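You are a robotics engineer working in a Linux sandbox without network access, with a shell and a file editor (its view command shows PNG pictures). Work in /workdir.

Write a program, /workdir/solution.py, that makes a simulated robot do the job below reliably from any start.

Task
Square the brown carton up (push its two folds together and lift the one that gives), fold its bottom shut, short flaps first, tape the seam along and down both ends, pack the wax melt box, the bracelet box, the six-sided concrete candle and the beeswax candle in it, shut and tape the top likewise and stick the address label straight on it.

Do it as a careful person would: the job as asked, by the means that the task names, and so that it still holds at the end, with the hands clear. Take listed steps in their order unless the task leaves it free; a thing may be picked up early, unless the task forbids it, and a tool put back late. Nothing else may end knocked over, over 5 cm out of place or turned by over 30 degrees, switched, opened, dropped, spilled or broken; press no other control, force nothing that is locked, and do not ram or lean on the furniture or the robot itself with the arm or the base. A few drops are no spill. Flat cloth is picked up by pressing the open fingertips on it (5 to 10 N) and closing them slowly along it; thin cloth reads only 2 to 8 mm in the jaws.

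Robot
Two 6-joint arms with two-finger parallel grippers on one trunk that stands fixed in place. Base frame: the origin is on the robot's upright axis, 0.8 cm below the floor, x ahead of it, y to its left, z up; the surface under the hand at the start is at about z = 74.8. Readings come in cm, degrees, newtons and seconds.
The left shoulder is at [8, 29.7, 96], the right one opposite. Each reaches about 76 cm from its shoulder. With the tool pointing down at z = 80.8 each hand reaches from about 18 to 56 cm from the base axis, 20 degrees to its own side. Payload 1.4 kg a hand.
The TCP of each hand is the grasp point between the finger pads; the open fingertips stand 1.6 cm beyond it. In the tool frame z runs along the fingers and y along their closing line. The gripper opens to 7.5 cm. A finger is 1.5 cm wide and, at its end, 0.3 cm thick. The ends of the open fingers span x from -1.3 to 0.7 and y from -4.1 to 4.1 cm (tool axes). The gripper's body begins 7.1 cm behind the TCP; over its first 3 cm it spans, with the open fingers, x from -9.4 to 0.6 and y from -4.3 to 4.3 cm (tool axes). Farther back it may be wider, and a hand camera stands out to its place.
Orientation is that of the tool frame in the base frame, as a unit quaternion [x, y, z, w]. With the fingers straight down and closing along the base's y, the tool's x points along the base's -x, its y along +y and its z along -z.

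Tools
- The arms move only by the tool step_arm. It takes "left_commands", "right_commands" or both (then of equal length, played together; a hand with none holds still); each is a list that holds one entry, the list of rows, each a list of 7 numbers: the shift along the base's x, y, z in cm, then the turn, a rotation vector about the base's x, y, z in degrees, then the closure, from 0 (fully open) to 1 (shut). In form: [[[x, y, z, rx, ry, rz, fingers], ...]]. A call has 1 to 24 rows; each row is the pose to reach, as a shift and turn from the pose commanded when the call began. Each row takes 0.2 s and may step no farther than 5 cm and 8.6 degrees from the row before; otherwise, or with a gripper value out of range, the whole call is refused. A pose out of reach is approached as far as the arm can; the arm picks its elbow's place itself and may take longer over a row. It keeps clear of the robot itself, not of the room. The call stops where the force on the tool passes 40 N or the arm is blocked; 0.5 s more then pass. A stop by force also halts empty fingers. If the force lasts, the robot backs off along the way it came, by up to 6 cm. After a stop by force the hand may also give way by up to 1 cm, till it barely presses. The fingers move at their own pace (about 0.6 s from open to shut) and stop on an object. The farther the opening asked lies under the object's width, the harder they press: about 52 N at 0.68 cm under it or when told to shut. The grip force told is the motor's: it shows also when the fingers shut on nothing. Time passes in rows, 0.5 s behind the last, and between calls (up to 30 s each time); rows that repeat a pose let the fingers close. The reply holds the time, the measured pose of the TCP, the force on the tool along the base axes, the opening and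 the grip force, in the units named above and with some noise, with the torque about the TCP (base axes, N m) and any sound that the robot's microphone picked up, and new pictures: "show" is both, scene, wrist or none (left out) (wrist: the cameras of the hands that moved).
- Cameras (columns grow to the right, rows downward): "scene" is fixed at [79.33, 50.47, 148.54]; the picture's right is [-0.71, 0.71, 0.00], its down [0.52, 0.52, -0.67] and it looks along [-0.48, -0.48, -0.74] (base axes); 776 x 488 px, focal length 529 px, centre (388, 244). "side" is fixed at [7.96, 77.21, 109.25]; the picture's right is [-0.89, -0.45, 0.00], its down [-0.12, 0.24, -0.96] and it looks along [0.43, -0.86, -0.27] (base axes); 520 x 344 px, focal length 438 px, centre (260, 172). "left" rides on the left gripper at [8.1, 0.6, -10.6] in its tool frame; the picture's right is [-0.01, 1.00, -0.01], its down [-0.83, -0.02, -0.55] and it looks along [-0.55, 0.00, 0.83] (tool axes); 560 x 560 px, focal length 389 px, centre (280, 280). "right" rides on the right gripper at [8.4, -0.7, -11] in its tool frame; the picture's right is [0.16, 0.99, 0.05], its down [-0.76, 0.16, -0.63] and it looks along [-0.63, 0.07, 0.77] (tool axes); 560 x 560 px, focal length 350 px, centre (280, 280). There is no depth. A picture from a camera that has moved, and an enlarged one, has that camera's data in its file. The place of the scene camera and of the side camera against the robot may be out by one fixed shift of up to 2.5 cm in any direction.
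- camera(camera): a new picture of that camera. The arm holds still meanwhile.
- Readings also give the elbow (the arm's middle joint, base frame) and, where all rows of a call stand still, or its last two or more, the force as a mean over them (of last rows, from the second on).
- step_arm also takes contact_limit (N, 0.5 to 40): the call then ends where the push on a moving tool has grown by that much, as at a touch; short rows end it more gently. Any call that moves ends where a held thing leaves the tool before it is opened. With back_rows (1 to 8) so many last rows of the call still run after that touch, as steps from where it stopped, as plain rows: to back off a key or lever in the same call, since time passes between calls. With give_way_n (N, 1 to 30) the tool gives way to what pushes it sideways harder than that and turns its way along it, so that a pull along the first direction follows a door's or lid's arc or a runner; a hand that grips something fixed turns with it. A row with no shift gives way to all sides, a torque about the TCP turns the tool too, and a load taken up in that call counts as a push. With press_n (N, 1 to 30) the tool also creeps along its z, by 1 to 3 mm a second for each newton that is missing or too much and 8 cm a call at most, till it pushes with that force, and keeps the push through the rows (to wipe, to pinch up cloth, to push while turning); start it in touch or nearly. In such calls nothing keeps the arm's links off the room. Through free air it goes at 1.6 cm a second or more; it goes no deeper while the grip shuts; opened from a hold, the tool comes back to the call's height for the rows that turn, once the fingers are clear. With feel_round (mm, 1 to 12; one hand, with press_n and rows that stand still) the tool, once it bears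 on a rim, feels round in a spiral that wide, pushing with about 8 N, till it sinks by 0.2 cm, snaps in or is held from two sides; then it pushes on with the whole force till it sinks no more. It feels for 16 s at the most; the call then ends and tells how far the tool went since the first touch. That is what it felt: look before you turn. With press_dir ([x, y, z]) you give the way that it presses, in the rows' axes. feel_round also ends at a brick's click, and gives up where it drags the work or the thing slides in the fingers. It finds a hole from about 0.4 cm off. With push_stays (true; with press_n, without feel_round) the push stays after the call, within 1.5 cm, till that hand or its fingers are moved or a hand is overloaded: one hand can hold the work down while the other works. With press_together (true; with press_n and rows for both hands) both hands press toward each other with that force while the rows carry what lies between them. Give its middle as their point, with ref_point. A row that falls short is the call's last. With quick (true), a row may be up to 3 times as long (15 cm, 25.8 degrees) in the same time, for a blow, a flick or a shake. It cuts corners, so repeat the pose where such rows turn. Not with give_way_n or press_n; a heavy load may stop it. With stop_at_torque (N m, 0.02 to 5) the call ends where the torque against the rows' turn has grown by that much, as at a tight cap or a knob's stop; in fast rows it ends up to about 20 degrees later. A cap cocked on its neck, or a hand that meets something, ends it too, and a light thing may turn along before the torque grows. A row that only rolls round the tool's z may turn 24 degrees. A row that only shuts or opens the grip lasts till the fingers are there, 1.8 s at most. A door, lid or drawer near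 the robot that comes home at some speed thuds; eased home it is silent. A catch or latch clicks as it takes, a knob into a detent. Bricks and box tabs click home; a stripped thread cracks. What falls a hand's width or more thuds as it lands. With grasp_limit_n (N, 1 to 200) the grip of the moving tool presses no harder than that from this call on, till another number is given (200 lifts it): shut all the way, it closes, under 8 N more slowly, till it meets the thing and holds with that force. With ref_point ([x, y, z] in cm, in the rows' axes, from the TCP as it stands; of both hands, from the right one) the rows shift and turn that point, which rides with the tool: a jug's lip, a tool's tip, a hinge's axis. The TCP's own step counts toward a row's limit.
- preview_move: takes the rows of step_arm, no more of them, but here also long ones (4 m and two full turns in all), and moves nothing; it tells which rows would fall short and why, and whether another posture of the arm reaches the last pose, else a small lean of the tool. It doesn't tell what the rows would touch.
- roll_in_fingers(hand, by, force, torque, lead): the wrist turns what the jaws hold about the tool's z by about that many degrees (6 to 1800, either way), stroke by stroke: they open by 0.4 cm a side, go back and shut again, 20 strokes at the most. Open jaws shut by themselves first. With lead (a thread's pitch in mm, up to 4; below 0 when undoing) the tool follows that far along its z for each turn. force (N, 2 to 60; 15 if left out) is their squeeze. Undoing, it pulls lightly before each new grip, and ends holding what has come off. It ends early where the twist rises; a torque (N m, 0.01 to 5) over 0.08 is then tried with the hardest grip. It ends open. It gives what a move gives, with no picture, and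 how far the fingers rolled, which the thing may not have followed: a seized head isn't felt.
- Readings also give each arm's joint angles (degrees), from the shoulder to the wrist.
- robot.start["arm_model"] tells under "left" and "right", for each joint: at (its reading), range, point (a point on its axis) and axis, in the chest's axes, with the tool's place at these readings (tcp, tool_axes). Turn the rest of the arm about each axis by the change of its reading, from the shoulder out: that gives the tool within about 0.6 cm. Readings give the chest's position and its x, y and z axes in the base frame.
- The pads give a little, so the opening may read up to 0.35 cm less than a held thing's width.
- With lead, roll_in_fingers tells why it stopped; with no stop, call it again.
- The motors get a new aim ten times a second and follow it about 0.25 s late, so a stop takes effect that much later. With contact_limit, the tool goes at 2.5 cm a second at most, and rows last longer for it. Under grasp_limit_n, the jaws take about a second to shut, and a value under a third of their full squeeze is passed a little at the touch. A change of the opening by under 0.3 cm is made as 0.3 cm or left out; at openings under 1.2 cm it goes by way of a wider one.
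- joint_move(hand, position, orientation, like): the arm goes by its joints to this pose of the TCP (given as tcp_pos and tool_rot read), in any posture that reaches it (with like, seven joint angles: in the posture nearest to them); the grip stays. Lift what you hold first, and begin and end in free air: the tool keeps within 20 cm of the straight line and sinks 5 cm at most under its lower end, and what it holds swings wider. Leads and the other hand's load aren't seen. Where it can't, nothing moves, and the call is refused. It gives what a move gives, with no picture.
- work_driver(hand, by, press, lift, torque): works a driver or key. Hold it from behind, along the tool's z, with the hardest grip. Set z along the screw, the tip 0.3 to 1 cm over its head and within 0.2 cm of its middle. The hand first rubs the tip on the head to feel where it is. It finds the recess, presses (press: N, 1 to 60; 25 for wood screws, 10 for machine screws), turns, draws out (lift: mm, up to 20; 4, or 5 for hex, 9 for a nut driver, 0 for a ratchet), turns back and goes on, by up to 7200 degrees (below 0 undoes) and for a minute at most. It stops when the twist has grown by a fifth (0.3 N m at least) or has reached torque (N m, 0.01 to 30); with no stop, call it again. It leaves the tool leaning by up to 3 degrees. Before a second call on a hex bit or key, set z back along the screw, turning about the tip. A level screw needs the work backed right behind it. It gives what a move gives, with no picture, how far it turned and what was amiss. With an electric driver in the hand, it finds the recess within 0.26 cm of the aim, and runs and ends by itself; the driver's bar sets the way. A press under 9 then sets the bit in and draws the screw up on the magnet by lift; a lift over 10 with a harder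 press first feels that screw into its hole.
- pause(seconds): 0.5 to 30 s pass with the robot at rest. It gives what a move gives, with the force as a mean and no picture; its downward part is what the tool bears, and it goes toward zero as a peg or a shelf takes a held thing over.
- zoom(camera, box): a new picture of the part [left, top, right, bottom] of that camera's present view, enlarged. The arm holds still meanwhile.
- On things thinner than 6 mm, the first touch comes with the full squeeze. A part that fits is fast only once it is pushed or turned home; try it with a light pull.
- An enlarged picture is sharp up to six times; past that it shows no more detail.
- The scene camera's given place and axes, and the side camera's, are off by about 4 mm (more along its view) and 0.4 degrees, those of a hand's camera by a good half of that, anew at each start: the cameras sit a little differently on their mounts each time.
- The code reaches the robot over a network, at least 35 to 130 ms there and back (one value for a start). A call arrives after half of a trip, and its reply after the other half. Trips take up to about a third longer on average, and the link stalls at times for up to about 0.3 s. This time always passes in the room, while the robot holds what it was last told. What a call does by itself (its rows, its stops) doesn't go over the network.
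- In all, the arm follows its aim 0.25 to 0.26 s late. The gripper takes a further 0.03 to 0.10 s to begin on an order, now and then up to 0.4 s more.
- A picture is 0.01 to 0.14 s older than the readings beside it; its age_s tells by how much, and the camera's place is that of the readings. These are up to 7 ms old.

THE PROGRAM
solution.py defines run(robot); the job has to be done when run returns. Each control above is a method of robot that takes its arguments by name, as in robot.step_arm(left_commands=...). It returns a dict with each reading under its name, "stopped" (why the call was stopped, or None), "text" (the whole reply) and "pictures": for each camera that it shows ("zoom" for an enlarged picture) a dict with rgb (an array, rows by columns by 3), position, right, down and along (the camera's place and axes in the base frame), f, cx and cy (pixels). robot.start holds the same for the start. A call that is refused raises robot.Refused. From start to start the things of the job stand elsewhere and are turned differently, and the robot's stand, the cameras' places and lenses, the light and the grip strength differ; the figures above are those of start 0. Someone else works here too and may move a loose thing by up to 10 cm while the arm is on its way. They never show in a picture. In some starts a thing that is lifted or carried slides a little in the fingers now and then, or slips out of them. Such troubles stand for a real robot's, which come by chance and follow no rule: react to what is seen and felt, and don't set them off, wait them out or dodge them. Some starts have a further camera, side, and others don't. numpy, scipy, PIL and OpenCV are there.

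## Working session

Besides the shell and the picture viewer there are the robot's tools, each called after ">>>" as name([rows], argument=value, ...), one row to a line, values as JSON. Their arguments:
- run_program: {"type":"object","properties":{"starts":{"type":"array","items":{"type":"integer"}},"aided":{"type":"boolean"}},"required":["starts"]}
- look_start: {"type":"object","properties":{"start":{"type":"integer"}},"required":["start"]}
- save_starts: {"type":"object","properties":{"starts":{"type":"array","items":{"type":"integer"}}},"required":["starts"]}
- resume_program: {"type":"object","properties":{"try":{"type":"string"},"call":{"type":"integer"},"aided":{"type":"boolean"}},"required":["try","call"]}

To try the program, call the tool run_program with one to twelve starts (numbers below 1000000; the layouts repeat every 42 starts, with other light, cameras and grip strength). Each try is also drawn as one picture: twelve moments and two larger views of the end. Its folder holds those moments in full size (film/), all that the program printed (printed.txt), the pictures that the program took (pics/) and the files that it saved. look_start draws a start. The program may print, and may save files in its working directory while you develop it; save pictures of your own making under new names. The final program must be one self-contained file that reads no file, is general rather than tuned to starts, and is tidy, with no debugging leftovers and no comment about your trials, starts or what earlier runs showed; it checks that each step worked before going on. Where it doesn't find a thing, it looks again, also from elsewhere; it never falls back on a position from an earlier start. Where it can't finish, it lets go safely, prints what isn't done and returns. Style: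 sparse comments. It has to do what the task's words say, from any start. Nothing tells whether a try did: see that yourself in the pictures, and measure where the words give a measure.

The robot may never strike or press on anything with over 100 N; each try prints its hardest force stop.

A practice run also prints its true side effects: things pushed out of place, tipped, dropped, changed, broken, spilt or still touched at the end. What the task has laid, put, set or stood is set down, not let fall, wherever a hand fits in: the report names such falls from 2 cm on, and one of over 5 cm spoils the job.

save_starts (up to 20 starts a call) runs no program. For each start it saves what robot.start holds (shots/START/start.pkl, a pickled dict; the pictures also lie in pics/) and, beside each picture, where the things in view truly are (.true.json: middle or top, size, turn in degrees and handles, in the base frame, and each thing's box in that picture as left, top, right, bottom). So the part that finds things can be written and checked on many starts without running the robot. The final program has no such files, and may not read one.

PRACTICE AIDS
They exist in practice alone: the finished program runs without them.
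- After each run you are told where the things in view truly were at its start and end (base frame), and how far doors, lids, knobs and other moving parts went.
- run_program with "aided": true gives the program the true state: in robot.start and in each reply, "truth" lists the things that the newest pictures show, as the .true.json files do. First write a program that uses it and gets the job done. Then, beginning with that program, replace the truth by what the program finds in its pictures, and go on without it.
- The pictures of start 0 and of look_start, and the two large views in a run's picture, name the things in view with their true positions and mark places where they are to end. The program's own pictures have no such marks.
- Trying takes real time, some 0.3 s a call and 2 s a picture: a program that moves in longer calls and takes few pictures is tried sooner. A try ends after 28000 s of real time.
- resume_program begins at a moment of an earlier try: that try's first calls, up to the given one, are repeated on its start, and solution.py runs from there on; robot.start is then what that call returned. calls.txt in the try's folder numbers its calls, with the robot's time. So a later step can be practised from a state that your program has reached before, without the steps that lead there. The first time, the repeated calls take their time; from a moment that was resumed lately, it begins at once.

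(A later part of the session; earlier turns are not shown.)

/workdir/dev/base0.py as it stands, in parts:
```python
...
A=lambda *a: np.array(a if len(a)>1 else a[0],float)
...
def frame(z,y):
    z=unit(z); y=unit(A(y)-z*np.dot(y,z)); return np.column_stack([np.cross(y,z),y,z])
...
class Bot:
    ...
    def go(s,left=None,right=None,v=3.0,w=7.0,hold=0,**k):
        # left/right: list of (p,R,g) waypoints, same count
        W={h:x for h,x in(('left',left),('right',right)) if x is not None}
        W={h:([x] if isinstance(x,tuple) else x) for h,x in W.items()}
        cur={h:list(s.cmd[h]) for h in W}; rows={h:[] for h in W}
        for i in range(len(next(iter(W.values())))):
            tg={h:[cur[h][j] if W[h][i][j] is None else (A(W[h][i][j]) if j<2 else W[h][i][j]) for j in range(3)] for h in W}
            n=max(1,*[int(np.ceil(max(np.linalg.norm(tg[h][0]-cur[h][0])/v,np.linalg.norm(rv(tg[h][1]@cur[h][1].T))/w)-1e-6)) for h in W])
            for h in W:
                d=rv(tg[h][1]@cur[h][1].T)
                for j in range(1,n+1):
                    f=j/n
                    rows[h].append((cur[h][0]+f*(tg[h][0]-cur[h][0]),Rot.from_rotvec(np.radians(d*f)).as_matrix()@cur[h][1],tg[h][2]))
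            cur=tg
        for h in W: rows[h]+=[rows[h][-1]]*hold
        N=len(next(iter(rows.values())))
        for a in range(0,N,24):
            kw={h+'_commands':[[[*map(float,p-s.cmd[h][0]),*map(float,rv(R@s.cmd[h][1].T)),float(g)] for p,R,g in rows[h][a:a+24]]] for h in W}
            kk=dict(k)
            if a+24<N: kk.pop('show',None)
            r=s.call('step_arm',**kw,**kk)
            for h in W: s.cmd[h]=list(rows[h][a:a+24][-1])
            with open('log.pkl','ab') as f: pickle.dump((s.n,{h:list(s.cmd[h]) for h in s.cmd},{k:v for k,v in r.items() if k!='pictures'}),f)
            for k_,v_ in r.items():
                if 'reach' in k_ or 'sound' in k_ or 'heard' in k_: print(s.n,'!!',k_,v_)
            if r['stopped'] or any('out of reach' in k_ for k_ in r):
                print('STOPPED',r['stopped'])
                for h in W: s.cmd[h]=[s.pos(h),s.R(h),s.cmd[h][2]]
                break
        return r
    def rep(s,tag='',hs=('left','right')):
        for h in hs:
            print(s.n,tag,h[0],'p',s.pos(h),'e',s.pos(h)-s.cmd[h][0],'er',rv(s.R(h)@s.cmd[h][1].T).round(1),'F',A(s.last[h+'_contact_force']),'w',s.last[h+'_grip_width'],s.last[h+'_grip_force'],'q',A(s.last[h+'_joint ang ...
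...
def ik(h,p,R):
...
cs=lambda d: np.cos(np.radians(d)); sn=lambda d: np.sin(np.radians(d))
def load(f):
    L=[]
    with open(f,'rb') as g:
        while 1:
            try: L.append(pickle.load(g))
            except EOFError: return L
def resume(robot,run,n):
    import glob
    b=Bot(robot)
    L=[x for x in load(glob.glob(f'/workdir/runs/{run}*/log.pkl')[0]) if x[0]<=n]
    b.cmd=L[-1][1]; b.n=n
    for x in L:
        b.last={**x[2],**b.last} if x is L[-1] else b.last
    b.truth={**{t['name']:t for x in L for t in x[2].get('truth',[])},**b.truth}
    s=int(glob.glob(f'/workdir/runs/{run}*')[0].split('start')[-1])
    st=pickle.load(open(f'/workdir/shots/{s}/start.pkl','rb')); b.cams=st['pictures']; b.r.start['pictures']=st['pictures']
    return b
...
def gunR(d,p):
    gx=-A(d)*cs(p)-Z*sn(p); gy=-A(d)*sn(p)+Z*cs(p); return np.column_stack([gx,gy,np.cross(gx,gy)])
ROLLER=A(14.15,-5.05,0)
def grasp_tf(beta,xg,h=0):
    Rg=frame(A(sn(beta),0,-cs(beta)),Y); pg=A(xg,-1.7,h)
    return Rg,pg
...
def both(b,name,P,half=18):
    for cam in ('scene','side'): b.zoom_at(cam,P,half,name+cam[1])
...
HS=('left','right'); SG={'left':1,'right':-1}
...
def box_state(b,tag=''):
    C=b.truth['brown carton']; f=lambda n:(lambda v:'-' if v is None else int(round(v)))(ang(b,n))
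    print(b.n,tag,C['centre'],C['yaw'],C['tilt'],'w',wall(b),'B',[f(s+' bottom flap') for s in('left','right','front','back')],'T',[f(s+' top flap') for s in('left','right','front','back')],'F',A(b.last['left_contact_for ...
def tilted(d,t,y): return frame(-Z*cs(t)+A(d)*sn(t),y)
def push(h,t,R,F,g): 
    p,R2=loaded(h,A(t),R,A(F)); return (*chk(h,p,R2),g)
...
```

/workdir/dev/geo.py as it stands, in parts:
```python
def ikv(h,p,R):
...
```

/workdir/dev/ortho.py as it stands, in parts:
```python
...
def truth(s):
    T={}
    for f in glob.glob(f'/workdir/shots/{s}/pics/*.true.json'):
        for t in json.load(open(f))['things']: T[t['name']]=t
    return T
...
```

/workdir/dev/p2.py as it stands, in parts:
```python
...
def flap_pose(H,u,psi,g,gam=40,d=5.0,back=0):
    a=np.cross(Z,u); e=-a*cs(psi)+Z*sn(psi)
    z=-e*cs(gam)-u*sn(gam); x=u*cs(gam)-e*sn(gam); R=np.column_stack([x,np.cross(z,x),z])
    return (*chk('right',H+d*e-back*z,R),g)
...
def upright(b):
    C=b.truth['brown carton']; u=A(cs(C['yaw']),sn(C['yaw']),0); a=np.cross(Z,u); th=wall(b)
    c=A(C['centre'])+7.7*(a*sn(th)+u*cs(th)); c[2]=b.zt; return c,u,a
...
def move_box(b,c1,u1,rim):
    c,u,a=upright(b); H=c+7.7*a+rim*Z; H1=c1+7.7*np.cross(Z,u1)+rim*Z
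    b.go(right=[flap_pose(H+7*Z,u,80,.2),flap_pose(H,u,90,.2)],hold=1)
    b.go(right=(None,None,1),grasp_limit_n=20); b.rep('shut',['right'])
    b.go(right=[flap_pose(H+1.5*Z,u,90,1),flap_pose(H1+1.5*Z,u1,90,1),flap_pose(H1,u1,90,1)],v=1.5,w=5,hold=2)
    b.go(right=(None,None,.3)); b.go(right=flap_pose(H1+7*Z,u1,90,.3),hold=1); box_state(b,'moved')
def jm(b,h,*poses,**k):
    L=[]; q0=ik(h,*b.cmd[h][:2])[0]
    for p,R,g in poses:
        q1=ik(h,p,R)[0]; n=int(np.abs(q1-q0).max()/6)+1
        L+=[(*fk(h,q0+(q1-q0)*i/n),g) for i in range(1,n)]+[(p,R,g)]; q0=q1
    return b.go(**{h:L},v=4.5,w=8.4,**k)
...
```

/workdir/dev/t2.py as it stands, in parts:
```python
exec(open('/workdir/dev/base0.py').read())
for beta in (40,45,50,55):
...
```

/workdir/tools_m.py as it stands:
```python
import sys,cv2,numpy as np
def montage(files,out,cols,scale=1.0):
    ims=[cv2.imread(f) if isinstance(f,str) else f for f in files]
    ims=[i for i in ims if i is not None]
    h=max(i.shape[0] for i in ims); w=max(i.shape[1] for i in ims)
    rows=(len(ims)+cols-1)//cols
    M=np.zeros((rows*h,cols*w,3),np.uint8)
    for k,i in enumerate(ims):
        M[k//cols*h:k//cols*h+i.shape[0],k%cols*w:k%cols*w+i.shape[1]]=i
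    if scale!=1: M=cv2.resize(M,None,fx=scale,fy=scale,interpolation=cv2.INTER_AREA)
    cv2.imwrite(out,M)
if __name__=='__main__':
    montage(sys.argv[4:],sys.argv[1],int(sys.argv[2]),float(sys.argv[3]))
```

```bash
cd /workdir; cat dev/p1.py; cat dev/p2.py; cat dev/v.py; cat dev/mk.sh
```

```text
def flat(b):
    C=b.truth['brown carton']; c=A(C['centre']); c[2]=b.zt
    u=A(cs(C['yaw']),sn(C['yaw']),0); return c,u,np.cross(Z,u)
def resync(b,hs=HS):
    for h in hs: b.call('joint_move',hand=h,position=list(b.cmd[h][0]),orientation=list(Rot.from_matrix(b.cmd[h][1]).as_quat()))
def drag(b,c1,u1):
  for it in range(3):
    c,u,a=flat(b)
    if np.linalg.norm(c-c1)<1.5 and u@u1>cs(3): break
    R={h:tilted(A(cs(25),-SG[h]*sn(25),0),10,Y) for h in HS}; s={'left':-4,'right':17}
    P=lambda h,c,u,z: c+u*s[h]+Z*z
    b.go(**{h:at(h,P(h,c,u,6),R[h],1) for h in HS})
    b.go(**{h:at(h,P(h,c,u,2),R[h],1) for h in HS},v=2,hold=1)
    b.go(**{h:(None,None,1) for h in HS},hold=7,press_n=4,press_dir=[0,0,-1])
    d={h:P(h,c1,u1,0)-P(h,c,u,0) for h in HS}
    b.go(**{h:at(h,P(h,c1,u1,2)+unit(d[h])*min(1.8,2*np.linalg.norm(d[h])),R[h],1) for h in HS},v=.6,hold=1,press_n=4,press_dir=[0,0,-1])
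    b.go(**{h:at(h,P(h,c1,u1,7),R[h],1) for h in HS},v=2,hold=1); resync(b); box_state(b,'dragged')
def square(b):
    c,u,a=flat(b)
    RL=tilted(u,30,-u); RR=tilted(-u,25,-u)
    b.go(left=[at('left',c-u*12+5*Z,RL,1),at('left',c-u*12+1*Z,RL,1)],right=[at('right',c+u*27+5*Z,RR,1),at('right',c+u*27+1.5*Z,RR,1)])
    servo(b,{'left':(c-u*11.3,RL,1),'right':(c+u*26.2+.7*Z,RR,1)})
    for F,lift in ((0,0),(4,0),(7,0),(7,1.5),(10,1.5),(13,1.5),(16,1.5),(19,1.5),(22,1.5),(25,1.5)):
        b.go(left=push('left',c-u*10.6+lift*.2*Z,RL,u*F,1),right=push('right',c+u*25.6+(lift+.7)*Z,RR,-u*F,1),v=.6,hold=2)
        if wall(b)>4: break
    box_state(b,f'gave {F}')
    def arc(th,F,RL=RL):
        d=u*cs(th)+Z*sn(th); g=unit(21*u+15*d)
        return push('left',c-u*10.6,RL,u*F,1),push('right',c+u*10.5+15*d+.2*Z,RR,-g*F,1)
    def run(L,v):
        L=[arc(*x) for x in L]; b.go(left=[x[0] for x in L],right=[x[1] for x in L],v=v,hold=2); box_state(b,'arc')
    run([(14,F*.7),(22,8),(35,5),(50,4),(65,3),(80,3),(90,3)],1)
    R2=tilted(u,58,-u)
    run([(90,3,R2),(105,3,R2),(120,3,R2),(134,3,R2)],1)
    run([(120,3,R2),(110,3,R2),(100,2,R2)],1)
    b.go(right=(b.cmd['right'][0]+Z*3+u*1,None,None),v=.5,hold=2); box_state(b,'off')
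    b.go(left=(b.cmd['left'][0]-u*4+Z*2,None,None),right=(b.cmd['right'][0]+Z*2+u*10,None,None),v=2,hold=2); box_state(b,'free')
def turn(b,c0,c1,u,u1=None,tall0=False,eps=35,F=6,g=.35):
    u1=u if u1 is None else u1
    P=lambda h,c,u,d=0: c-SG[h]*u*(10.85+d)
    ra,rb=(7.85,12.85) if tall0 else (12.85,7.85)
    def path(w0,f):
        c=c0+(c1-c0)*f; uu=unit(u+(u1-u)*f)
        c[2]=b.zt+ra*sn(90*f)+rb*cs(90*f)+(2.2 if 0<f<1 else 0)
        return c,uu,w0+90*f
    fs=(0,.01,.15,.3,.45,.6,.75,.88,.99,1)
    def margin(w0):
        return min(ik(h,*loaded(h,P(h,c,uu,d),sideR(h,uu,w,eps),SG[h]*uu*F*(d==0)))[1] for c,uu,w in (path(w0,f) for f in fs) for h in HS for d in (0,3))
    w0=max(range(0,50,3),key=margin); print('w0',w0,margin(w0))
    c0,_,_=path(w0,0); c1,_,_=path(w0,1)
    b.go(**{h:[at(h,P(h,c0,u,6)+Z*7,sideR(h,u,w0+15,eps),g),at(h,P(h,c0,u,4),sideR(h,u,w0,eps),g)] for h in HS})
    b.go(**{h:at(h,P(h,c0,u,1),sideR(h,u,w0,eps),g) for h in HS},v=1.5,hold=1); box_state(b,'near')
    hold=lambda h,f:(lambda c,uu,w:push(h,P(h,c,uu),sideR(h,uu,w,eps),SG[h]*uu*F,g))(*path(w0,f))
    b.go(**{h:hold(h,0) for h in HS},v=.5,hold=2); box_state(b,'held')
    print('gap',(tip(b,'right')-tip(b,'left'))@u)
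    for ff in (fs[1:5],fs[5:]):
        b.go(**{h:[hold(h,f) for f in ff] for h in HS},v=1.2,w=5,hold=2); box_state(b,'turned')
    b.go(**{h:at(h,P(h,c1,u1,.7),sideR(h,u1,w0+90,eps),g) for h in HS},v=.5,hold=2)
    b.go(**{h:[at(h,P(h,c1,u1,3),sideR(h,u1,w0+90,eps),g),at(h,P(h,c1,u1,8)+Z*6,sideR(h,u1,60,eps),g)] for h in HS},v=2,hold=2); box_state(b,'off')
def axR(h,u,roll,w=60,eps=22):
    R=sideR(h,u,w,eps); return rot(R[:,2],-SG[h]*roll)@R
def flap_pose(H,u,psi,g,gam=40,d=5.0,back=0):
    a=np.cross(Z,u); e=-a*cs(psi)+Z*sn(psi)
    z=-e*cs(gam)-u*sn(gam); x=u*cs(gam)-e*sn(gam); R=np.column_stack([x,np.cross(z,x),z])
    return (*chk('right',H+d*e-back*z,R),g)
def stand(b,c1,u1,psi0=25):
    c,u,a=flat(b); th=wall(b); a1=np.cross(Z,u1)
    H=c-5.35*a+15*cs(th)*u+(15*sn(th)+.5)*Z
    b.go(right=[flap_pose(H,u,psi0+20,0,back=8),flap_pose(H-2*Z,u,psi0+5,0,back=5)])
    b.go(right=flap_pose(H-1*Z,u,psi0,0),v=1.5,hold=1)
    b.go(right=(None,None,.7),grasp_limit_n=20); box_state(b,'in')
    b.go(right=flap_pose(H+1*Z,u,psi0-5,.7)); b.go(right=(None,None,1)); box_state(b,'shut'); b.rep('shut',['right'])
    H1=c1+7.7*a1+18.2*Z
    b.go(right=[flap_pose(H+8*Z,u,psi0+5,1),flap_pose(H+11*Z,u,50,1),flap_pose(H1+6*Z-3*a1,u1,70,1),flap_pose(H1+3*Z,u1,90,1)],v=2,w=5,hold=2); box_state(b,'air'); b.rep('air',['right'])
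    b.go(right=flap_pose(H1-2*Z,u1,90,1),v=.4,contact_limit=9); box_state(b,'down'); b.rep('down',['right'])
    b.go(right=(None,None,.4)); b.go(right=flap_pose(H1,u1,85,.4,back=6),hold=1); box_state(b,'stands')
def upright(b):
    C=b.truth['brown carton']; u=A(cs(C['yaw']),sn(C['yaw']),0); a=np.cross(Z,u); th=wall(b)
    c=A(C['centre'])+7.7*(a*sn(th)+u*cs(th)); c[2]=b.zt; return c,u,a
def fold_short(b,rim,top=140,wait=10):
    c,u,a=upright(b); R={h:frame(-Z+a*.3+SG[h]*u*.36,Y) for h in HS}
    def P(h,f,F,rho):
        n=SG[h]*u; m=n*cs(f)-Z*sn(f)
        return push(h,c-10.5*n-1.5*a+rim*Z+rho*(n*sn(f)+Z*cs(f))-.5*m+.4*R[h][:,0],R[h],F*m,1)
    b.go(**{h:[at(h,c-SG[h]*u*17-4*a+Z*(rim+9),frame(-Z+a*.5+SG[h]*u*.4,Y),1),P(h,-30,0,6)] for h in HS},hold=1)
    for L in ([(0,0,5.5),(20,2,5.5),(45,4,5.3)],[(70,5,5),(90,6,4.5)],[(105,6,4.3),(120,7,4.2)],[(top,7,4.2)]):
        b.go(**{h:[P(h,*x) for x in L] for h in HS},v=.7,hold=2); box_state(b,L[-1][0])
    b.rep(); both(b,'a',c+Z*rim,22)
    b.call('pause',seconds=wait); box_state(b,'held')
    b.go(**{h:[P(h,110,3,4.2),P(h,80,0,4.5),P(h,30,0,7)] for h in HS},v=1,hold=2); box_state(b,'free')
def move_box(b,c1,u1,rim):
    c,u,a=upright(b); H=c+7.7*a+rim*Z; H1=c1+7.7*np.cross(Z,u1)+rim*Z
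    b.go(right=[flap_pose(H+7*Z,u,80,.2),flap_pose(H,u,90,.2)],hold=1)
    b.go(right=(None,None,1),grasp_limit_n=20); b.rep('shut',['right'])
    b.go(right=[flap_pose(H+1.5*Z,u,90,1),flap_pose(H1+1.5*Z,u1,90,1),flap_pose(H1,u1,90,1)],v=1.5,w=5,hold=2)
    b.go(right=(None,None,.3)); b.go(right=flap_pose(H1+7*Z,u1,90,.3),hold=1); box_state(b,'moved')
def jm(b,h,*poses,**k):
    L=[]; q0=ik(h,*b.cmd[h][:2])[0]
    for p,R,g in poses:
        q1=ik(h,p,R)[0]; n=int(np.abs(q1-q0).max()/6)+1
        L+=[(*fk(h,q0+(q1-q0)*i/n),g) for i in range(1,n)]+[(p,R,g)]; q0=q1
    return b.go(**{h:L},v=4.5,w=8.4,**k)
def fold_long(b,rim):
    c,u,a=upright(b); H=c+7.7*a+rim*Z; RR=flap_pose(H,u,100,1,gam=50)[1]
    L=lambda s,z,F=0,t=76:push('left',c+(s-7.6)*a+(rim+z)*Z,tilted(a,t,-u),-F*Z,.5)
    Rt=lambda s,z,F=0,g=1:push('right',c-(s-7.6)*a+(rim+z)*Z,RR,-F*Z,g)
    jm(b,'left',L(-5,9,0,60),L(-3.5,5,0,65))
    b.go(left=[L(0,5,0,70),L(3,4.5),L(7,3.5)],v=1,hold=1); box_state(b,'plough')
    b.go(left=[L(7,.6,3),L(6.5,.6,9)],v=1,hold=2); box_state(b,'near')
    b.go(right=(None,None,.3)); b.go(right=flap_pose(H+6*Z,u,90,.3,gam=45),hold=1); box_state(b,'out')
    c,u,a=upright(b)
    b.go(right=[Rt(-4,9.5),Rt(-3.5,4.5)])
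    b.go(right=[Rt(0,4.8),Rt(3,4.5),Rt(5.3,3)],v=1,hold=1); box_state(b,'plough')
    b.go(right=[Rt(5,.6,4),Rt(4.5,.6,8)],v=.7,hold=2); box_state(b,'far')
    both(b,'a',c+Z*rim,22); c,u,a=upright(b)
    b.go(left=[L(6.5,.6,4),L(9.6,.6,4)],v=.7,hold=2); box_state(b,'over')
    b.go(left=L(9.6,.6,12),v=.7,hold=2); box_state(b,'press')
    b.go(right=[Rt(3,3),Rt(-3,9)],v=1.5,hold=2); box_state(b,'held'); b.rep(); both(b,'b',c+Z*rim,22)
TF=grasp_tf(43,-6,-.7)
def take_gun(b):
    Gt=b.truth['red tape gun']; g=A(Gt['centre']); G0=rot(Z,Gt['yaw'])
    p,R=chk('right',*gun_pose(g+G0@ROLLER,G0,TF))
    jm(b,'right',(p+Z*18,R,.3),(p+Z*7,R,.3),grasp_limit_n=200)
    servo(b,{'right':(p+1.6*R[:,2],R,.3)},v=1.5)
    b.go(right=(None,None,1)); b.rep('shut',['right'])
    b.go(right=(b.cmd['right'][0]+Z*14,None,None),v=1.5,hold=2); b.rep('up',['right'])
import sys,glob,cv2,numpy as np
sys.path.insert(0,'/workdir')
from tools_m import montage
# v.py cols scale names... (from the newest run, or RUN=...)
import os
d=os.environ.get('RUN') and glob.glob(f"/workdir/runs/{os.environ['RUN']}*")[0] or max(glob.glob('/workdir/runs/*'),key=lambda f:int(os.path.basename(f).split('_')[0]))
ims=[]
for n in sys.argv[3:]:
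    for f in sorted(glob.glob(f'{d}/{n}.png')+glob.glob(f'{d}/{n}.jpg')):
        im=cv2.imread(f); g=np.log(0.45)/np.log(np.clip(im.mean()/255,.1,.45))
        im=(255*(im/255.)**g).astype(np.uint8)
        cv2.putText(im,os.path.basename(f)[:-4],(5,25),0,0.9,(0,255,255),2); ims.append(im)
montage(ims,os.environ.get('OUT','/workdir/view/a.png'),int(sys.argv[1]),float(sys.argv[2])); print(d,len(ims))
#!/bin/bash
cd /workdir/dev; cat "$@" > ../solution.py; python3 -m py_compile ../solution.py
```

View /workdir/start0/pics/000_scene.png

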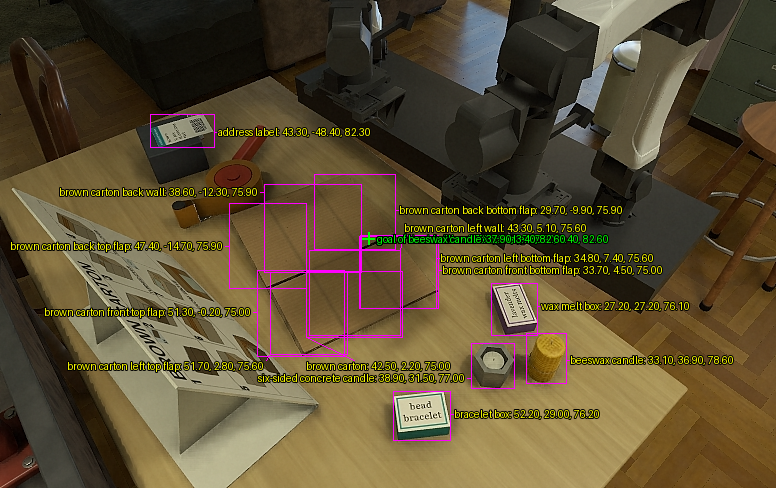

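```bash
cd /workdir; cat shots/0/pics/*scene.true.json | python3 -c "
import json,sys
d=json.load(sys.stdin)
for t in (d if isinstance(d,list) else d.get('things',d)): print(t)
"; ls; ls view | head -50; ls runs/036_start0 runs/031_start0; cat dev/e13.py
```

```text
{'name': 'brown carton', 'centre': [42.5, 2.2, 75.0], 'size': [21.0, 10.6, 0.4], 'yaw': -105.0, 'tilt': 0, 'foot_top_z': [74.8, 75.1], 'box': [306, 271, 402, 337]}
{'name': 'wax melt box', 'centre': [27.2, 27.2, 76.1], 'size': [8.3, 5.1, 2.5], 'yaw': -126.0, 'tilt': 0, 'foot_top_z': [74.8, 77.3], 'box': [491, 283, 537, 335]}
{'name': 'brown carton inside', 'top': [37.9, 3.4, 82.6], 'size': [19.8, 13.8], 'yaw': -105.0}
{'name': 'bracelet box', 'centre': [52.2, 29.0, 76.2], 'size': [7.3, 5.4, 2.9], 'yaw': 141.0, 'tilt': 0, 'foot_top_z': [74.8, 77.7], 'box': [393, 391, 450, 440]}
{'name': 'six-sided concrete candle', 'centre': [38.9, 31.5, 77.0], 'size': [5.1, 5.9, 4.4], 'yaw': 159.0, 'tilt': 0, 'foot_top_z': [74.8, 79.1], 'box': [471, 343, 514, 388]}
{'name': 'beeswax candle', 'centre': [33.1, 36.9, 78.6], 'size': [4.3, 4.3, 7.7], 'yaw': -90.0, 'tilt': 0, 'foot_top_z': [74.8, 82.5], 'box': [526, 333, 566, 383]}
{'name': 'address label', 'centre': [43.3, -48.4, 82.3], 'size': [7.6, 11.4, 0.0], 'yaw': -105.0, 'tilt': 0, 'foot_top_z': [82.2, 82.4], 'box': [150, 114, 214, 147]}
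{'name': 'brown carton back bottom flap', 'centre': [29.7, -9.9, 75.9], 'handles': [[26.0, -12.4, 75.9]], 'moves': 'turns', 'axis': [-0.26, -0.96, 0.0], 'pivot': [33.4, -10.9, 75.9], 'now': 0.0, 'shut_open': [90.0, 0.0], 'box': [314, 174, 395, 249]}
{'name': 'brown carton right bottom flap', 'centre': [29.3, -12.9, 75.2], 'handles': [[27.1, -9.8, 75.1]], 'moves': 'turns', 'axis': [0.26, 0.96, -0.03], 'pivot': [33.0, -13.9, 75.2], 'now': -0.0, 'shut_open': [90.0, 0.0]}
{'name': 'brown carton back wall', 'centre': [38.6, -12.3, 75.9], 'moves': 'turns', 'axis': [-0.96, 0.26, 0.0], 'pivot': [35.8, -22.4, 75.7], 'now': 178.0, 'shut_open': [90.0, 0.0], 'box': [264, 184, 361, 272]}
{'name': 'brown carton front bottom flap', 'centre': [33.7, 4.5, 75.0], 'handles': [[31.7, 8.6, 75.0]], 'moves': 'turns', 'axis': [0.26, 0.96, 0.0], 'pivot': [37.4, 3.5, 75.0], 'now': 0.0, 'shut_open': [90.0, 0.0], 'box': [360, 235, 438, 308]}
{'name': 'brown carton left bottom flap', 'centre': [34.8, 7.4, 75.6], 'handles': [[31.3, 5.8, 75.7]], 'moves': 'turns', 'axis': [-0.26, -0.96, 0.03], 'pivot': [38.5, 6.3, 75.6], 'now': 0.0, 'shut_open': [90.0, 0.0], 'box': [359, 236, 436, 308]}
{'name': 'brown carton left wall', 'centre': [43.3, 5.1, 75.6], 'moves': 'turns', 'axis': [-0.96, 0.26, 0.0], 'pivot': [41.3, -2.2, 75.7], 'now': 2.0, 'shut_open': [90.0, 0.0], 'box': [309, 250, 400, 335]}
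{'name': 'brown carton back top flap', 'centre': [47.4, -14.7, 75.9], 'handles': [[50.2, -15.5, 75.9]], 'moves': 'turns', 'axis': [0.26, 0.96, 0.0], 'pivot': [43.7, -13.7, 75.9], 'now': 0.0, 'shut_open': [90.0, 0.0], 'box': [229, 203, 306, 288]}
{'name': 'brown carton front top flap', 'centre': [51.3, -0.2, 75.0], 'handles': [[54.2, -1.0, 75.0]], 'moves': 'turns', 'axis': [-0.26, -0.96, 0.0], 'pivot': [47.6, 0.8, 75.0], 'now': 0.0, 'shut_open': [90.0, 0.0], 'box': [257, 270, 344, 356]}
{'name': 'brown carton left top flap', 'centre': [51.7, 2.8, 75.6], 'handles': [[54.6, 2.0, 75.6]], 'moves': 'turns', 'axis': [0.26, 0.96, -0.03], 'pivot': [48.0, 3.8, 75.6], 'now': 0.0, 'shut_open': [90.0, 0.0], 'box': [270, 272, 347, 354]}
__pycache__
dev
pics
runs
shots
solution.py
start0
tools_m.py
view
a.png
b.png
runs/031_start0:
ac.png
ai.png
calls.txt
film
film.png
log.pkl
pics
printed.txt
solution.py

runs/036_start0:
calls.txt
film
film.png
log.pkl
printed.txt
solution.py
def run(robot):
    b=resume(robot,'022',14); b.zt=74.8
    RR=thr(10,25,0); b.go(right=at('right',A(45,-12,76.5),RR,1),v=1.5,hold=1)
    b.go(right=(None,None,1),hold=8,press_n=25,press_dir=[0,0,-1],push_stays=True)
    P=A(43,11,75.9)
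    for name,R,d in (('vert',thr(0,0,0),Y),('+x20',thr(20,0,0),Y),('+x45',thr(45,0,0),Y),('-x20',thr(20,-90,90),X),('y20',thr(20,-90,0),X),('y40',thr(40,-90,0),X)):
        jm(b,'left',at('left',P+Z*6-4*d,R,1),at('left',P+Z*2-4*d,R,1))
        b.go(left=at('left',P+Z*2+2*d,R,1),v=.5,hold=3); F0=A(b.last['left_mean force'])
        b.go(left=at('left',P+Z*2-2*d,R,1),v=.5,hold=3); F1=A(b.last['left_mean force'])
        b.go(left=at('left',P+Z*.7-3*d,R,1),v=.5,hold=3); F2=A(b.last['left_mean force'])
        K=dict(press_n=10,press_dir=[0,0,-1])
        b.go(left=(None,None,1),hold=8,**K)
        b.go(left=at('left',P+Z*.7+6*d,R,1),v=.5,hold=3,**K); Fa=A(b.last['left_mean force']); ea=(tip(b,'left')-P-6*d)@d
        b.go(left=at('left',P+Z*.7-5*d,R,1),v=.6,hold=3,**K); Fb=A(b.last['left_mean force']); eb=(tip(b,'left')-P+5*d)@d
        print(name,(Fa-F0).round(1),(Fb-F1).round(1),'lag',round(ea,1),round(eb,1),b.truth['brown carton']['centre'],b.truth['brown carton']['yaw'])
        b.go(left=at('left',P+Z*8-3*d,R,1),v=1.5); resync(b,['left'])
```

```bash
cd /workdir; cat >> dev/p2.py <<'E'
def fold_long(b,rim,sl=2,sr=5):
    c,u,a=upright(b); RR=frame(-Z-.8*a-.45*u,-a)
    RL=lambda f: tilted(a,np.interp(f,(0,90),(62,78)),-u)
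    def P(h,f,F,rho):
        n=SG[h]*a; m=n*cs(f)-Z*sn(f); R=RL(f) if h=='left' else RR
        return push(h,c-7.5*n+u*(sl if h=='left' else sr)+rim*Z+rho*(n*sn(f)+Z*cs(f))-.6*m,R,F*m,1)
    jm(b,'left',P('left',-20,0,11),P('left',-25,0,6)); jm(b,'right',P('right',-15,0,11),P('right',-25,0,6))
    for L in ([(0,0,5.5),(20,2,5.5),(45,5,5.5)],[(70,7,5.3)],[(90,8,5)]):
        b.go(**{h:[P(h,*x) for x in L] for h in HS},v=.7,hold=2); box_state(b,L[-1][0])
    b.rep(); both(b,'a',c+Z*rim,22); c,u,a=upright(b)
    b.go(left=[P('left',90,5,7),P('left',88,4,8),P('left',88,4,9.7)],v=.7,hold=2); box_state(b,'over')
    b.go(left=P('left',90,14,9.7),right=P('right',90,0,5),v=.7,hold=2); box_state(b,'press')
    b.go(right=[P('right',60,0,6),P('right',10,0,11)],v=1.5,hold=2); box_state(b,'held'); b.rep(); both(b,'b',c+Z*rim,22)
E
cat > dev/e14.py <<'E'
def run(robot):
    b=resume(robot,'032',73); b.zt=74.8
    box_state(b,'start')
    fold_long(b,18.2)
E
dev/mk.sh base0.py geo.py p1.py p2.py e14.py
```

```text
(no output)
```

>>> resume_program(try="032_start0", call=73, aided=true)

```text
start 0: the program ran to its end; ended at 262 s after 12 calls; force stops 0; side effects: none; picture: runs/037_start0/film.png
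truly, at the start (base frame, cm): brown carton middle [42.5, 2.2, 75.0], turned -105.0 degrees; wax melt box middle [27.2, 27.2, 76.1], turned -126.0 degrees; brown carton inside top [37.9, 3.4, 82.6], turned -105.0 degrees; bracelet box middle [52.2, 29.0, 76.2], turned 141.0 degrees; six-sided concrete candle middle [38.9, 31.5, 77.0], turned 159.0 degrees; beeswax candle middle [33.1, 36.9, 78.6], turned -90.0 degrees; address label middle [43.3, -48.4, 82.3], turned -105.0 degrees; brown carton back bottom flap middle [29.7, -9.9, 75.9], turned to 0.0 degrees (shut 90.0, open 0.0); brown carton right bottom flap middle [29.3, -12.9, 75.2], turned to -0.0 degrees (shut 90.0, open 0.0); brown carton back wall middle [38.6, -12.3, 75.9], turned to 178.0 degrees (shut 90.0, open 0.0); brown carton front bottom flap middle [33.7, 4.5, 75.0], turned to 0.0 degrees (shut 90.0, open 0.0); brown carton left bottom flap middle [34.8, 7.4, 75.6], turned to 0.0 degrees (shut 90.0, open 0.0); brown carton left wall middle [43.3, 5.1, 75.6], turned to 2.0 degrees (shut 90.0, open 0.0); brown carton back top flap middle [47.4, -14.7, 75.9], turned to 0.0 degrees (shut 90.0, open 0.0); brown carton front top flap middle [51.3, -0.2, 75.0], turned to 0.0 degrees (shut 90.0, open 0.0); brown carton left top flap middle [51.7, 2.8, 75.6], turned to 0.0 degrees (shut 90.0, open 0.0)
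truly, at the end (base frame, cm): brown carton middle [47.5, 0.0, 87.7], turned -171.0 degrees; wax melt box middle [27.2, 27.2, 76.1], turned -126.0 degrees; brown carton inside top [48.8, -7.6, 92.4], turned -171.0 degrees; bracelet box middle [52.8, 29.5, 76.2], turned 143.0 degrees; six-sided concrete candle middle [38.9, 31.5, 77.0], turned 159.0 degrees; beeswax candle middle [33.1, 36.9, 78.6], turned -90.0 degrees; address label middle [43.3, -48.4, 82.3], turned -105.0 degrees; brown carton right bottom flap middle [42.3, -8.5, 92.7], turned to 88.5 degrees (shut 90.0, open 0.0); brown carton front bottom flap middle [47.5, -0.1, 96.8], turned to 0.9 degrees (shut 90.0, open 0.0); brown carton back bottom flap middle [50.1, -12.2, 95.4], turned to 50.4 degrees (shut 90.0, open 0.0); brown carton right wall middle [38.5, -9.3, 87.7], turned to 92.2 degrees (shut 90.0, open 0.0); brown carton front top flap middle [47.5, 0.0, 78.5], turned to -0.4 degrees (shut 90.0, open 0.0); brown carton left bottom flap middle [55.9, -6.6, 92.7], turned to 88.6 degrees (shut 90.0, open 0.0); brown carton right top flap middle [38.6, -9.3, 78.9], turned to 1.4 degrees (shut 90.0, open 0.0); brown carton back wall middle [50.6, -15.1, 87.7], turned to 87.8 degrees (shut 90.0, open 0.0); brown carton left wall middle [59.6, -5.8, 87.7], turned to 92.2 degrees (shut 90.0, open 0.0)
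truly, parts that move: brown carton back bottom flap turns from 90 (shut) to 0 (open) degrees: 0 at the start, 0 to 90.3 on the way, 50.4 at the end; brown carton right bottom flap turns from 90 (shut) to 0 (open) degrees: -0 at the start, -0 to 104.3 on the way, 88.5 at the end; brown carton back wall turns from 90 (shut) to 0 (open) degrees: 178 at the start, 87.6 to 178 on the way, 87.8 at the end; brown carton front bottom flap turns from 90 (shut) to 0 (open) degrees: 0 at the start, 0 to 1.4 on the way, 0.9 at the end; brown carton left bottom flap turns from 90 (shut) to 0 (open) degrees: 0 at the start, 0 to 90 on the way, 88.6 at the end; brown carton left wall turns from 90 (shut) to 0 (open) degrees: 2 at the start, 2 to 92.4 on the way, 92.2 at the end; brown carton back top flap turns from 90 (shut) to 0 (open) degrees: 0 at the start, 0 to 9.4 on the way, 5.5 at the end; brown carton front top flap turns from 90 (shut) to 0 (open) degrees: 0 at the start, -0.9 to 3.5 on the way, -0.4 at the end
73 start [37.1, 8.8, 87.7] -134.0 90 w 88.6 B [84, 88, 1, 2] T [1, 0, 1, 1] F [ 3. -0.  1.] [-8. -6. -6.]
IK!  right [ 16.  57.  14. 110.  47. -39.] -25
IK!  right [ 16.  62.  14. 105.  47. -38.] -20
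75 !! right hand out of reach, approached as far as the arm can row 7 (row 7: joint 4 at its end (1 is at the shoulder); short by 0.4 cm and 2.0 degrees)
STOPPED None
IK!  right [ 19.  61.  14. 103.  47. -35.] -18
IK!  right [ 21.  51.  33.  93.  47. -32.] -8
76 !! right hand out of reach, approached as far as the arm can row 2 (row 2: joint 4 at its end (1 is at the shoulder); short by 0.5 cm and 4.0 degrees)
STOPPED None
76 45 [37.1, 8.8, 87.7] -134.0 90 w 88.6 B [84, 88, 1, 2] T [1, 0, 1, 1] F [-3.  3. -3.] [-8. -2. -3.]
IK!  left [ 35.  -5. 149. -31.  81.  -2.] 1
77 70 [41.4, 8.1, 87.7] -146.0 90 w 87.4 B [89, 90, 1, 85] T [1, 0, 0, 9] F [-4.  5.  2.] [-5. -6.  2.]
IK!  left [ 35.   1. 154. -43.  81.  -2.] -4
78 90 [41.8, 8.4, 87.7] -148.0 90 w 87.4 B [90, 90, 1, 90] T [1, 0, 4, 6] F [-2.  5.  5.] [ 7. -4. 17.]
78  l p [36.3   6.52 88.95] e [-0.21  0.59 -0.82] er [2.2 1.8 1.1] F [-1.8  4.8  4.7] w 0.0 40.1 q [ 35.   1. 154. -40.  82.  -2.]
78  r p [41.52 -3.15 94.84] e [0.01 0.73 1.58] er [4.  0.2 0.1] F [ 7.1 -4.1 17. ] w 0.0 34.0 q [ 24.  41.  62.  69.  48. -27.]
81 over [47.4, -0.1, 87.7] -171.0 90 w 92.4 B [89, 104, 1, 58] T [1, 1, -1, 6] F [-4.  6.  1.] [-1. -1.  3.]
82 press [47.5, 0.0, 87.7] -171.0 90 w 92.2 B [89, 88, 1, 51] T [1, 1, 0, 6] F [ 0. -0.  2.] [-12.  -2.  -3.]
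IK!  right [ 18.  56.  14. 109.  47. -35.] -24
83 !! right hand out of reach, approached as far as the arm can row 5 (row 5: joint 4 at its end (1 is at the shoulder); short by 1.5 cm and 0.0 degrees)
STOPPED None
83 held [47.5, 0.0, 87.7] -171.0 90 w 92.2 B [89, 88, 1, 50] T [1, 1, 0, 6] F [-3.  3.  1.] [9. 3. 2.]
83  l p [41.51  1.94 87.75] e [ 0.31 -0.17  0.56] er [-1.  -1.2 -0. ] F [-3.1  2.7  1. ] w 0.0 40.2 q [ 29.  18. 134. -34.  63.  -6.]
83  r p [42.75 -5.66 99.7 ] e [0. 0. 0.] er [0. 0. 0.] F [8.8 3.1 1.8] w 0.0 33.3 q [ 21.  46.  42.  88.  48. -31.]
```

```bash
cd /workdir; python3 dev/v.py 2 0.8 'a?' 'b?'
```

```text
/workdir/runs/037_start0 4
```

View /workdir/view/a.png

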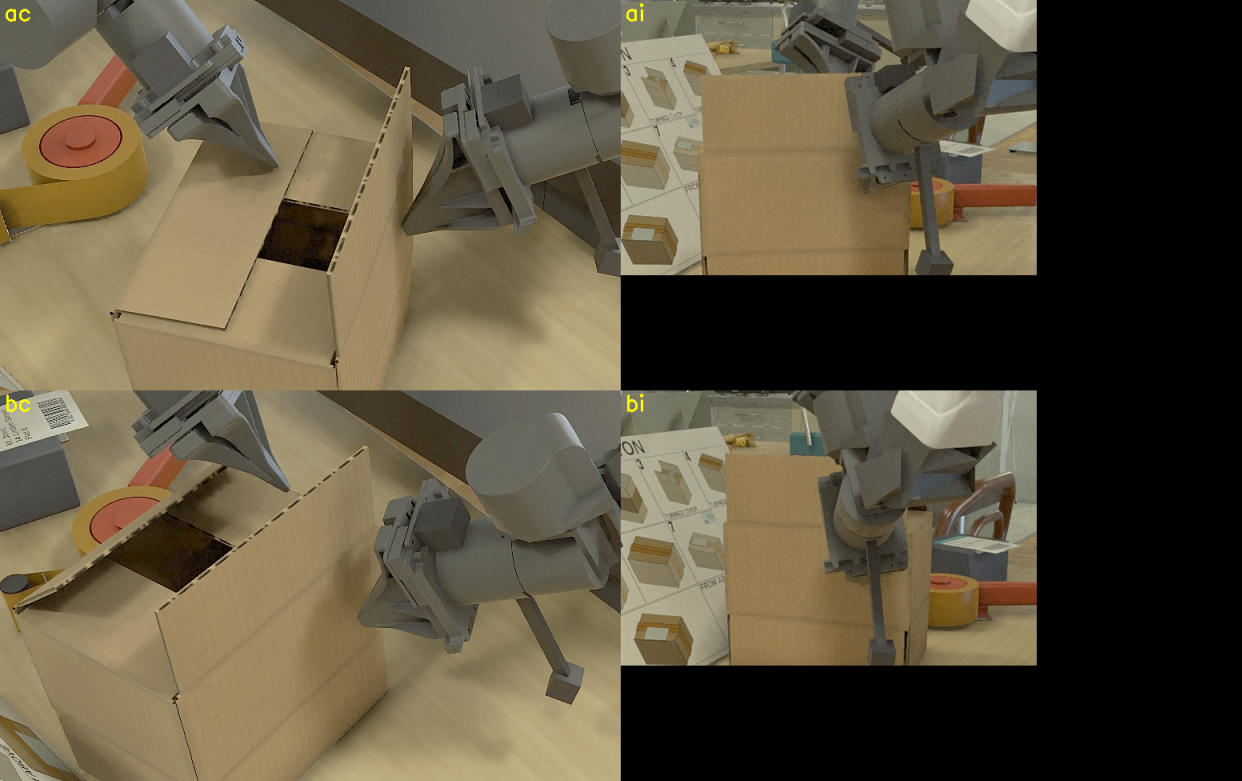

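```bash
cd /workdir; cat > dev/t4.py <<'E'
exec(open('/workdir/dev/base0.py').read()); exec(open('/workdir/dev/geo.py').read())
import glob
for s in range(20):
    T={}
    for f in glob.glob(f'/workdir/shots/{s}/pics/*.true.json'):
        d=json.load(open(f))
        for t in (d if isinstance(d,list) else d['things']): T[t['name']]=t
    st=pickle.load(open(f'/workdir/shots/{s}/start.pkl','rb'))
    g=lambda n:(f"{T[n]['centre'][0]:.0f},{T[n]['centre'][1]:.0f}/{T[n]['yaw']:.0f}" if n in T else '-').ljust(12)
    print(str(s).ljust(2),*[g(n) for n in('brown carton','red tape gun','address label','wax melt box','bracelet box','six-sided concrete candle','beeswax candle')],A(st['pictures']['scene']['position']).round(),'side' in st['pictures'])
def gunm(c,hd,rim,beta,p,xg=-5):
    d=-A(cs(hd),sn(hd),0); tf=grasp_tf(beta,xg,-.7); G=gunR(d,p)
    P=A([c-11.7*d+(rim-5)*Z,c-11.7*d+(rim+2)*Z,c+11.7*d+(rim+2)*Z,c+11.7*d+(rim-6)*Z,c-14*d+(rim-5)*Z])
    pp=P+G@(tf[1]-ROLLER); R=np.repeat((G@tf[0])[None],len(P),0)
    return ikv('right',pp,R)[1].min()
for rim in (18.2,11):
  for beta in (20,43):
    print('rim',rim,'beta',beta)
    for hd in (0,15,30,45,60,75):
        print(hd,end=': ')
        for x in (40,45,50):
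            print([int(min(gunm(A(x,y,74.5),hd,rim,beta,p) for p in (35,50))) for y in (-20,-10,0,10)],end=' ')
        print()
E
python3 dev/t4.py
```

```text
0  42,2/-105    -            43,-48/-105  27,27/-126   52,29/141    39,32/159    33,37/-90    [ 79.  50. 149.] True
1  39,12/-92    -            39,-46/-99   46,38/-168   60,24/-57    31,34/-82    36,46/-26    [112.  16. 148.] True
2  48,7/-91     -            51,-46/-73   51,46/-172   61,31/-45    49,27/179    39,22/14     [ 24.  62. 167.] True
3  48,-1/-71    -            72,-49/-95   70,30/-103   57,25/-77    45,21/20     41,44/4      [ 12. -71. 200.] True
4  33,-1/-21    40,-29/-52   59,-40/-96   56,17/-142   41,40/81     36,27/175    44,21/-52    [ 10. 100. 164.] True
5  37,11/-70    -            57,-42/-85   58,47/171    39,36/9      36,50/-63    29,30/-63    [  7.  84. 142.] True
6  53,18/-100   56,-18/45    64,-34/-105  60,49/-142   45,55/-43    55,35/-73    36,42/-71    [ 25.  71. 168.] True
7  -            -            31,-59/-122  49,15/-158   59,25/-169   41,36/102    34,12/71     [ -2.  47. 163.] True
8  48,12/-90    -            56,-45/-107  50,43/-143   42,31/163    54,30/91     27,34/109    [ 13. -70. 154.] True
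9  43,7/-70     50,-26/37    60,-46/-49   63,2/-70     54,33/1      37,28/-33    49,48/-72    [ 72.  62. 163.] True
10 34,4/-70     -            44,-47/-93   46,32/41     59,37/144    26,27/138    35,21/-16    [ 85. -62. 152.] True
11 44,5/-80     43,-25/-23   35,-46/-101  51,43/25     40,34/-14    49,29/143    64,22/83     [104. -13. 163.] True
12 50,18/-124   46,-20/5     51,-37/-96   55,45/-83    68,42/-145   68,34/65     48,52/-32    [ 26. -54. 158.] True
13 47,10/-91    -            49,-47/-89   46,40/21     64,24/-104   46,27/147    56,34/-70    [ 22.  66. 162.] True
14 35,5/-86     -            41,-48/-92   58,13/-3     46,28/102    31,30/82     39,43/68     [106. -15. 154.] True
15 51,15/-73    -            58,-38/-79   34,36/-94    52,38/137    66,20/-38    47,49/78     [ 20.  56. 173.] True
16 41,4/-76     -            68,-40/-98   61,28/59     50,22/44     65,11/-177   50,37/85     [ 15. -66. 152.] True
17 -            -            52,-44/-102  61,31/-59    61,42/-92    44,32/10     34,29/-95    [ 16. -60. 163.] True
18 42,4/-73     -            38,-47/-84   60,20/93     57,38/-157   33,21/20     45,27/145    [  6. -70. 154.] True
19 44,4/-123    -            39,-57/-54   28,17/-85    53,20/68     33,28/-147   50,39/-52    [101.   1. 167.] True
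rim 18.2 beta 20
0: [-37, -27, -23, -19] [-19, -24, -18, -17] [1, -16, -11, -14] 
15: [-41, -20, -22, -12] [-47, -9, -13, -5] [-59, -16, -3, -1] 
30: [-69, -39, -5, -5] [-71, -51, -34, -32] [-107, -98, -84, -79] 
45: [-76, -66, -66, -76] [-92, -97, -113, -126] [-140, -144, -159, -176] 
60: [-81, -83, -112, -151] [-116, -129, -156, -194] [-164, -175, -201, -239] 
75: [-86, -107, -144, -193] [-133, -153, -187, -234] [-181, -199, -231, -275] 
rim 18.2 beta 43
0: [-44, -15, -19, -23] [-5, -16, -12, -18] [-6, -14, -7, -14] 
15: [-37, -5, -16, -8] [-26, -4, -13, -4] [-14, 0, -7, 1] 
30: [-38, -28, -4, -8] [-36, -19, 3, -9] [-55, -35, -34, -54] 
45: [-50, -36, -16, -26] [-58, -47, -49, -67] [-101, -91, -93, -110] 
60: [-63, -49, -61, -85] [-91, -92, -104, -128] [-136, -137, -149, -171] 
75: [-78, -82, -106, -141] [-116, -126, -149, -182] [-161, -170, -192, -224] 
rim 11 beta 20
0: [-14, -43, -30, -19] [-4, -35, -23, -17] [0, -24, -15, -14] 
15: [-24, -7, -31, -16] [-23, 2, -20, -9] [-36, 7, -9, -1] 
30: [-43, -22, 4, -11] [-59, -39, 5, -1] [-91, -78, -61, -61] 
45: [-68, -59, -43, -52] [-76, -81, -94, -106] [-126, -130, -144, -159] 
60: [-74, -70, -97, -136] [-100, -115, -144, -182] [-149, -163, -190, -228] 
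75: [-78, -90, -131, -182] [-115, -138, -175, -224] [-164, -185, -220, -266] 
rim 11 beta 43
0: [-26, -31, -24, -23] [-20, -33, -22, -18] [-20, -28, -17, -14] 
15: [-18, -21, -32, -18] [-9, -19, -27, -13] [2, -12, -18, -6] 
30: [-22, -10, -18, -19] [-20, -2, -8, -10] [-22, 1, 2, -22] 
45: [-31, -20, 0, 1] [-40, -21, -11, -35] [-71, -59, -61, -80] 
60: [-52, -40, -27, -53] [-61, -61, -73, -98] [-108, -108, -120, -143] 
75: [-70, -55, -76, -112] [-88, -98, -121, -155] [-135, -144, -166, -199] 
```

```bash
cd /workdir; cat > dev/t5.py <<'E'
for f in 'base0 geo p1 p2'.split(): exec(open(f'/workdir/dev/{f}.py').read())
chk=lambda h,p,R,tag='':(p,R)
c=A(45,0,74.8); u=-A(cs(28),sn(28),0); a=np.cross(Z,u); rim=18.2
print(ik('right',*flap_pose(c+7.7*a+(rim+7)*Z,u,90,1)[:2]))
def P(h,R,s,f,F,rho):
    n=SG[h]*a; m=n*cs(f)-Z*sn(f)
    return push(h,c-7.5*n+u*s+rim*Z+rho*(n*sn(f)+Z*cs(f))-.6*m,R,F*m,1)
W=[(-15,0,10),(-25,0,6),(0,0,5.5),(45,5,5.5),(90,8,5)]
for rim in (18.2,11):
  for o in (.45,.7,1,1.3):
    for sr in (3,6): print(rim,o,sr,[int(ik('right',*P('right',frame(-Z-.9*a-o*u,-a),sr,*w)[:2])[1]) for w in W])
  for t in (55,65,78):
    for sl in (0,3): print(rim,'L',t,sl,[int(ik('left',*P('left',tilted(a,t,-u),sl,*w)[:2])[1]) for w in W+[(90,14,9.7)]])
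E
python3 dev/t5.py
```

```text
(array([28.67, 22.  , 68.57, 49.44, 90.43,  0.51]), np.float64(35.56242957661486))
18.2 0.45 3 [-11, 6, 11, 21, 31]
18.2 0.45 6 [-1, 10, 15, 24, 35]
18.2 0.7 3 [17, 28, 32, 40, 47]
18.2 0.7 6 [19, 30, 33, 41, 47]
18.2 1 3 [39, 41, 43, 45, 42]
18.2 1 6 [39, 40, 42, 42, 34]
18.2 1.3 3 [43, 43, 44, 38, 31]
18.2 1.3 6 [42, 39, 37, 31, 24]
18.2 L 55 0 [38, 30, 34, 38, 34, 43]
18.2 L 55 3 [34, 25, 29, 33, 30, 39]
18.2 L 65 0 [27, 19, 22, 26, 23, 32]
18.2 L 65 3 [22, 14, 18, 22, 19, 28]
18.2 L 78 0 [12, 5, 9, 13, 12, 20]
18.2 L 78 3 [8, 1, 4, 9, 7, 16]
11 0.45 3 [13, 23, 27, 36, 46]
11 0.45 6 [17, 26, 30, 39, 46]
11 0.7 3 [34, 40, 41, 42, 47]
11 0.7 6 [36, 39, 40, 42, 38]
11 1 3 [40, 41, 43, 38, 33]
11 1 6 [40, 39, 36, 31, 25]
11 1.3 3 [41, 35, 33, 28, 24]
11 1.3 6 [34, 28, 26, 21, 16]
11 L 55 0 [24, 18, 22, 27, 26, 36]
11 L 55 3 [20, 13, 17, 23, 21, 31]
11 L 65 0 [14, 8, 12, 17, 17, 26]
11 L 65 3 [9, 3, 7, 13, 12, 22]
11 L 78 0 [2, -1, 1, 8, 9, 18]
11 L 78 3 [-2, -7, -2, 3, 4, 14]
```

```bash
cd /workdir; sed -i 's/RR=frame(-Z-.8\*a-.45\*u,-a)/RR=frame(-Z-.9*a-.75*u,-a)/; s/def fold_long(b,rim,sl=2,sr=5)/def fold_long(b,rim,sl=1.5,sr=4.5)/' dev/p2.py
cat > dev/e14.py <<'E'
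def run(robot):
    b=resume(robot,'031',66); b.zt=74.8
    box_state(b,'start')
    b.go(**{h:(b.cmd[h][0]+A(-4,SG[h]*9,5),None,None) for h in HS})
    move_box(b,A(45,0,74.8),-A(cs(28),sn(28),0),18.2)
    fold_long(b,18.2)
E
dev/mk.sh base0.py geo.py p1.py p2.py e14.py; grep -n "go(" runs/032*/solution.py | tail -4
```

```text
367:    b.go(right=(b.cmd['right'][0]+Z*14,None,None),v=1.5,hold=2); b.rep('up',['right'])
370:    b.go(**{h:(b.cmd[h][0]+A(-1,SG[h]*3,6),thr(40,-SG[h]*30,-SG[h]*20),None) for h in HS})
371:    b.go(left=(A(33,25,102),None,None))
378:    b.go(right=[(*gun_pose(c+a*15+30*Z-5*u,gunR(u,20),TF),1),G(-15,24,42)],w=5,hold=3); b.rep(); both(b,'c',c+Z*22,25); print('CALL',b.n,b.truth.get('red tape gun'),roller(b,TF)[0],c-15*u)
```

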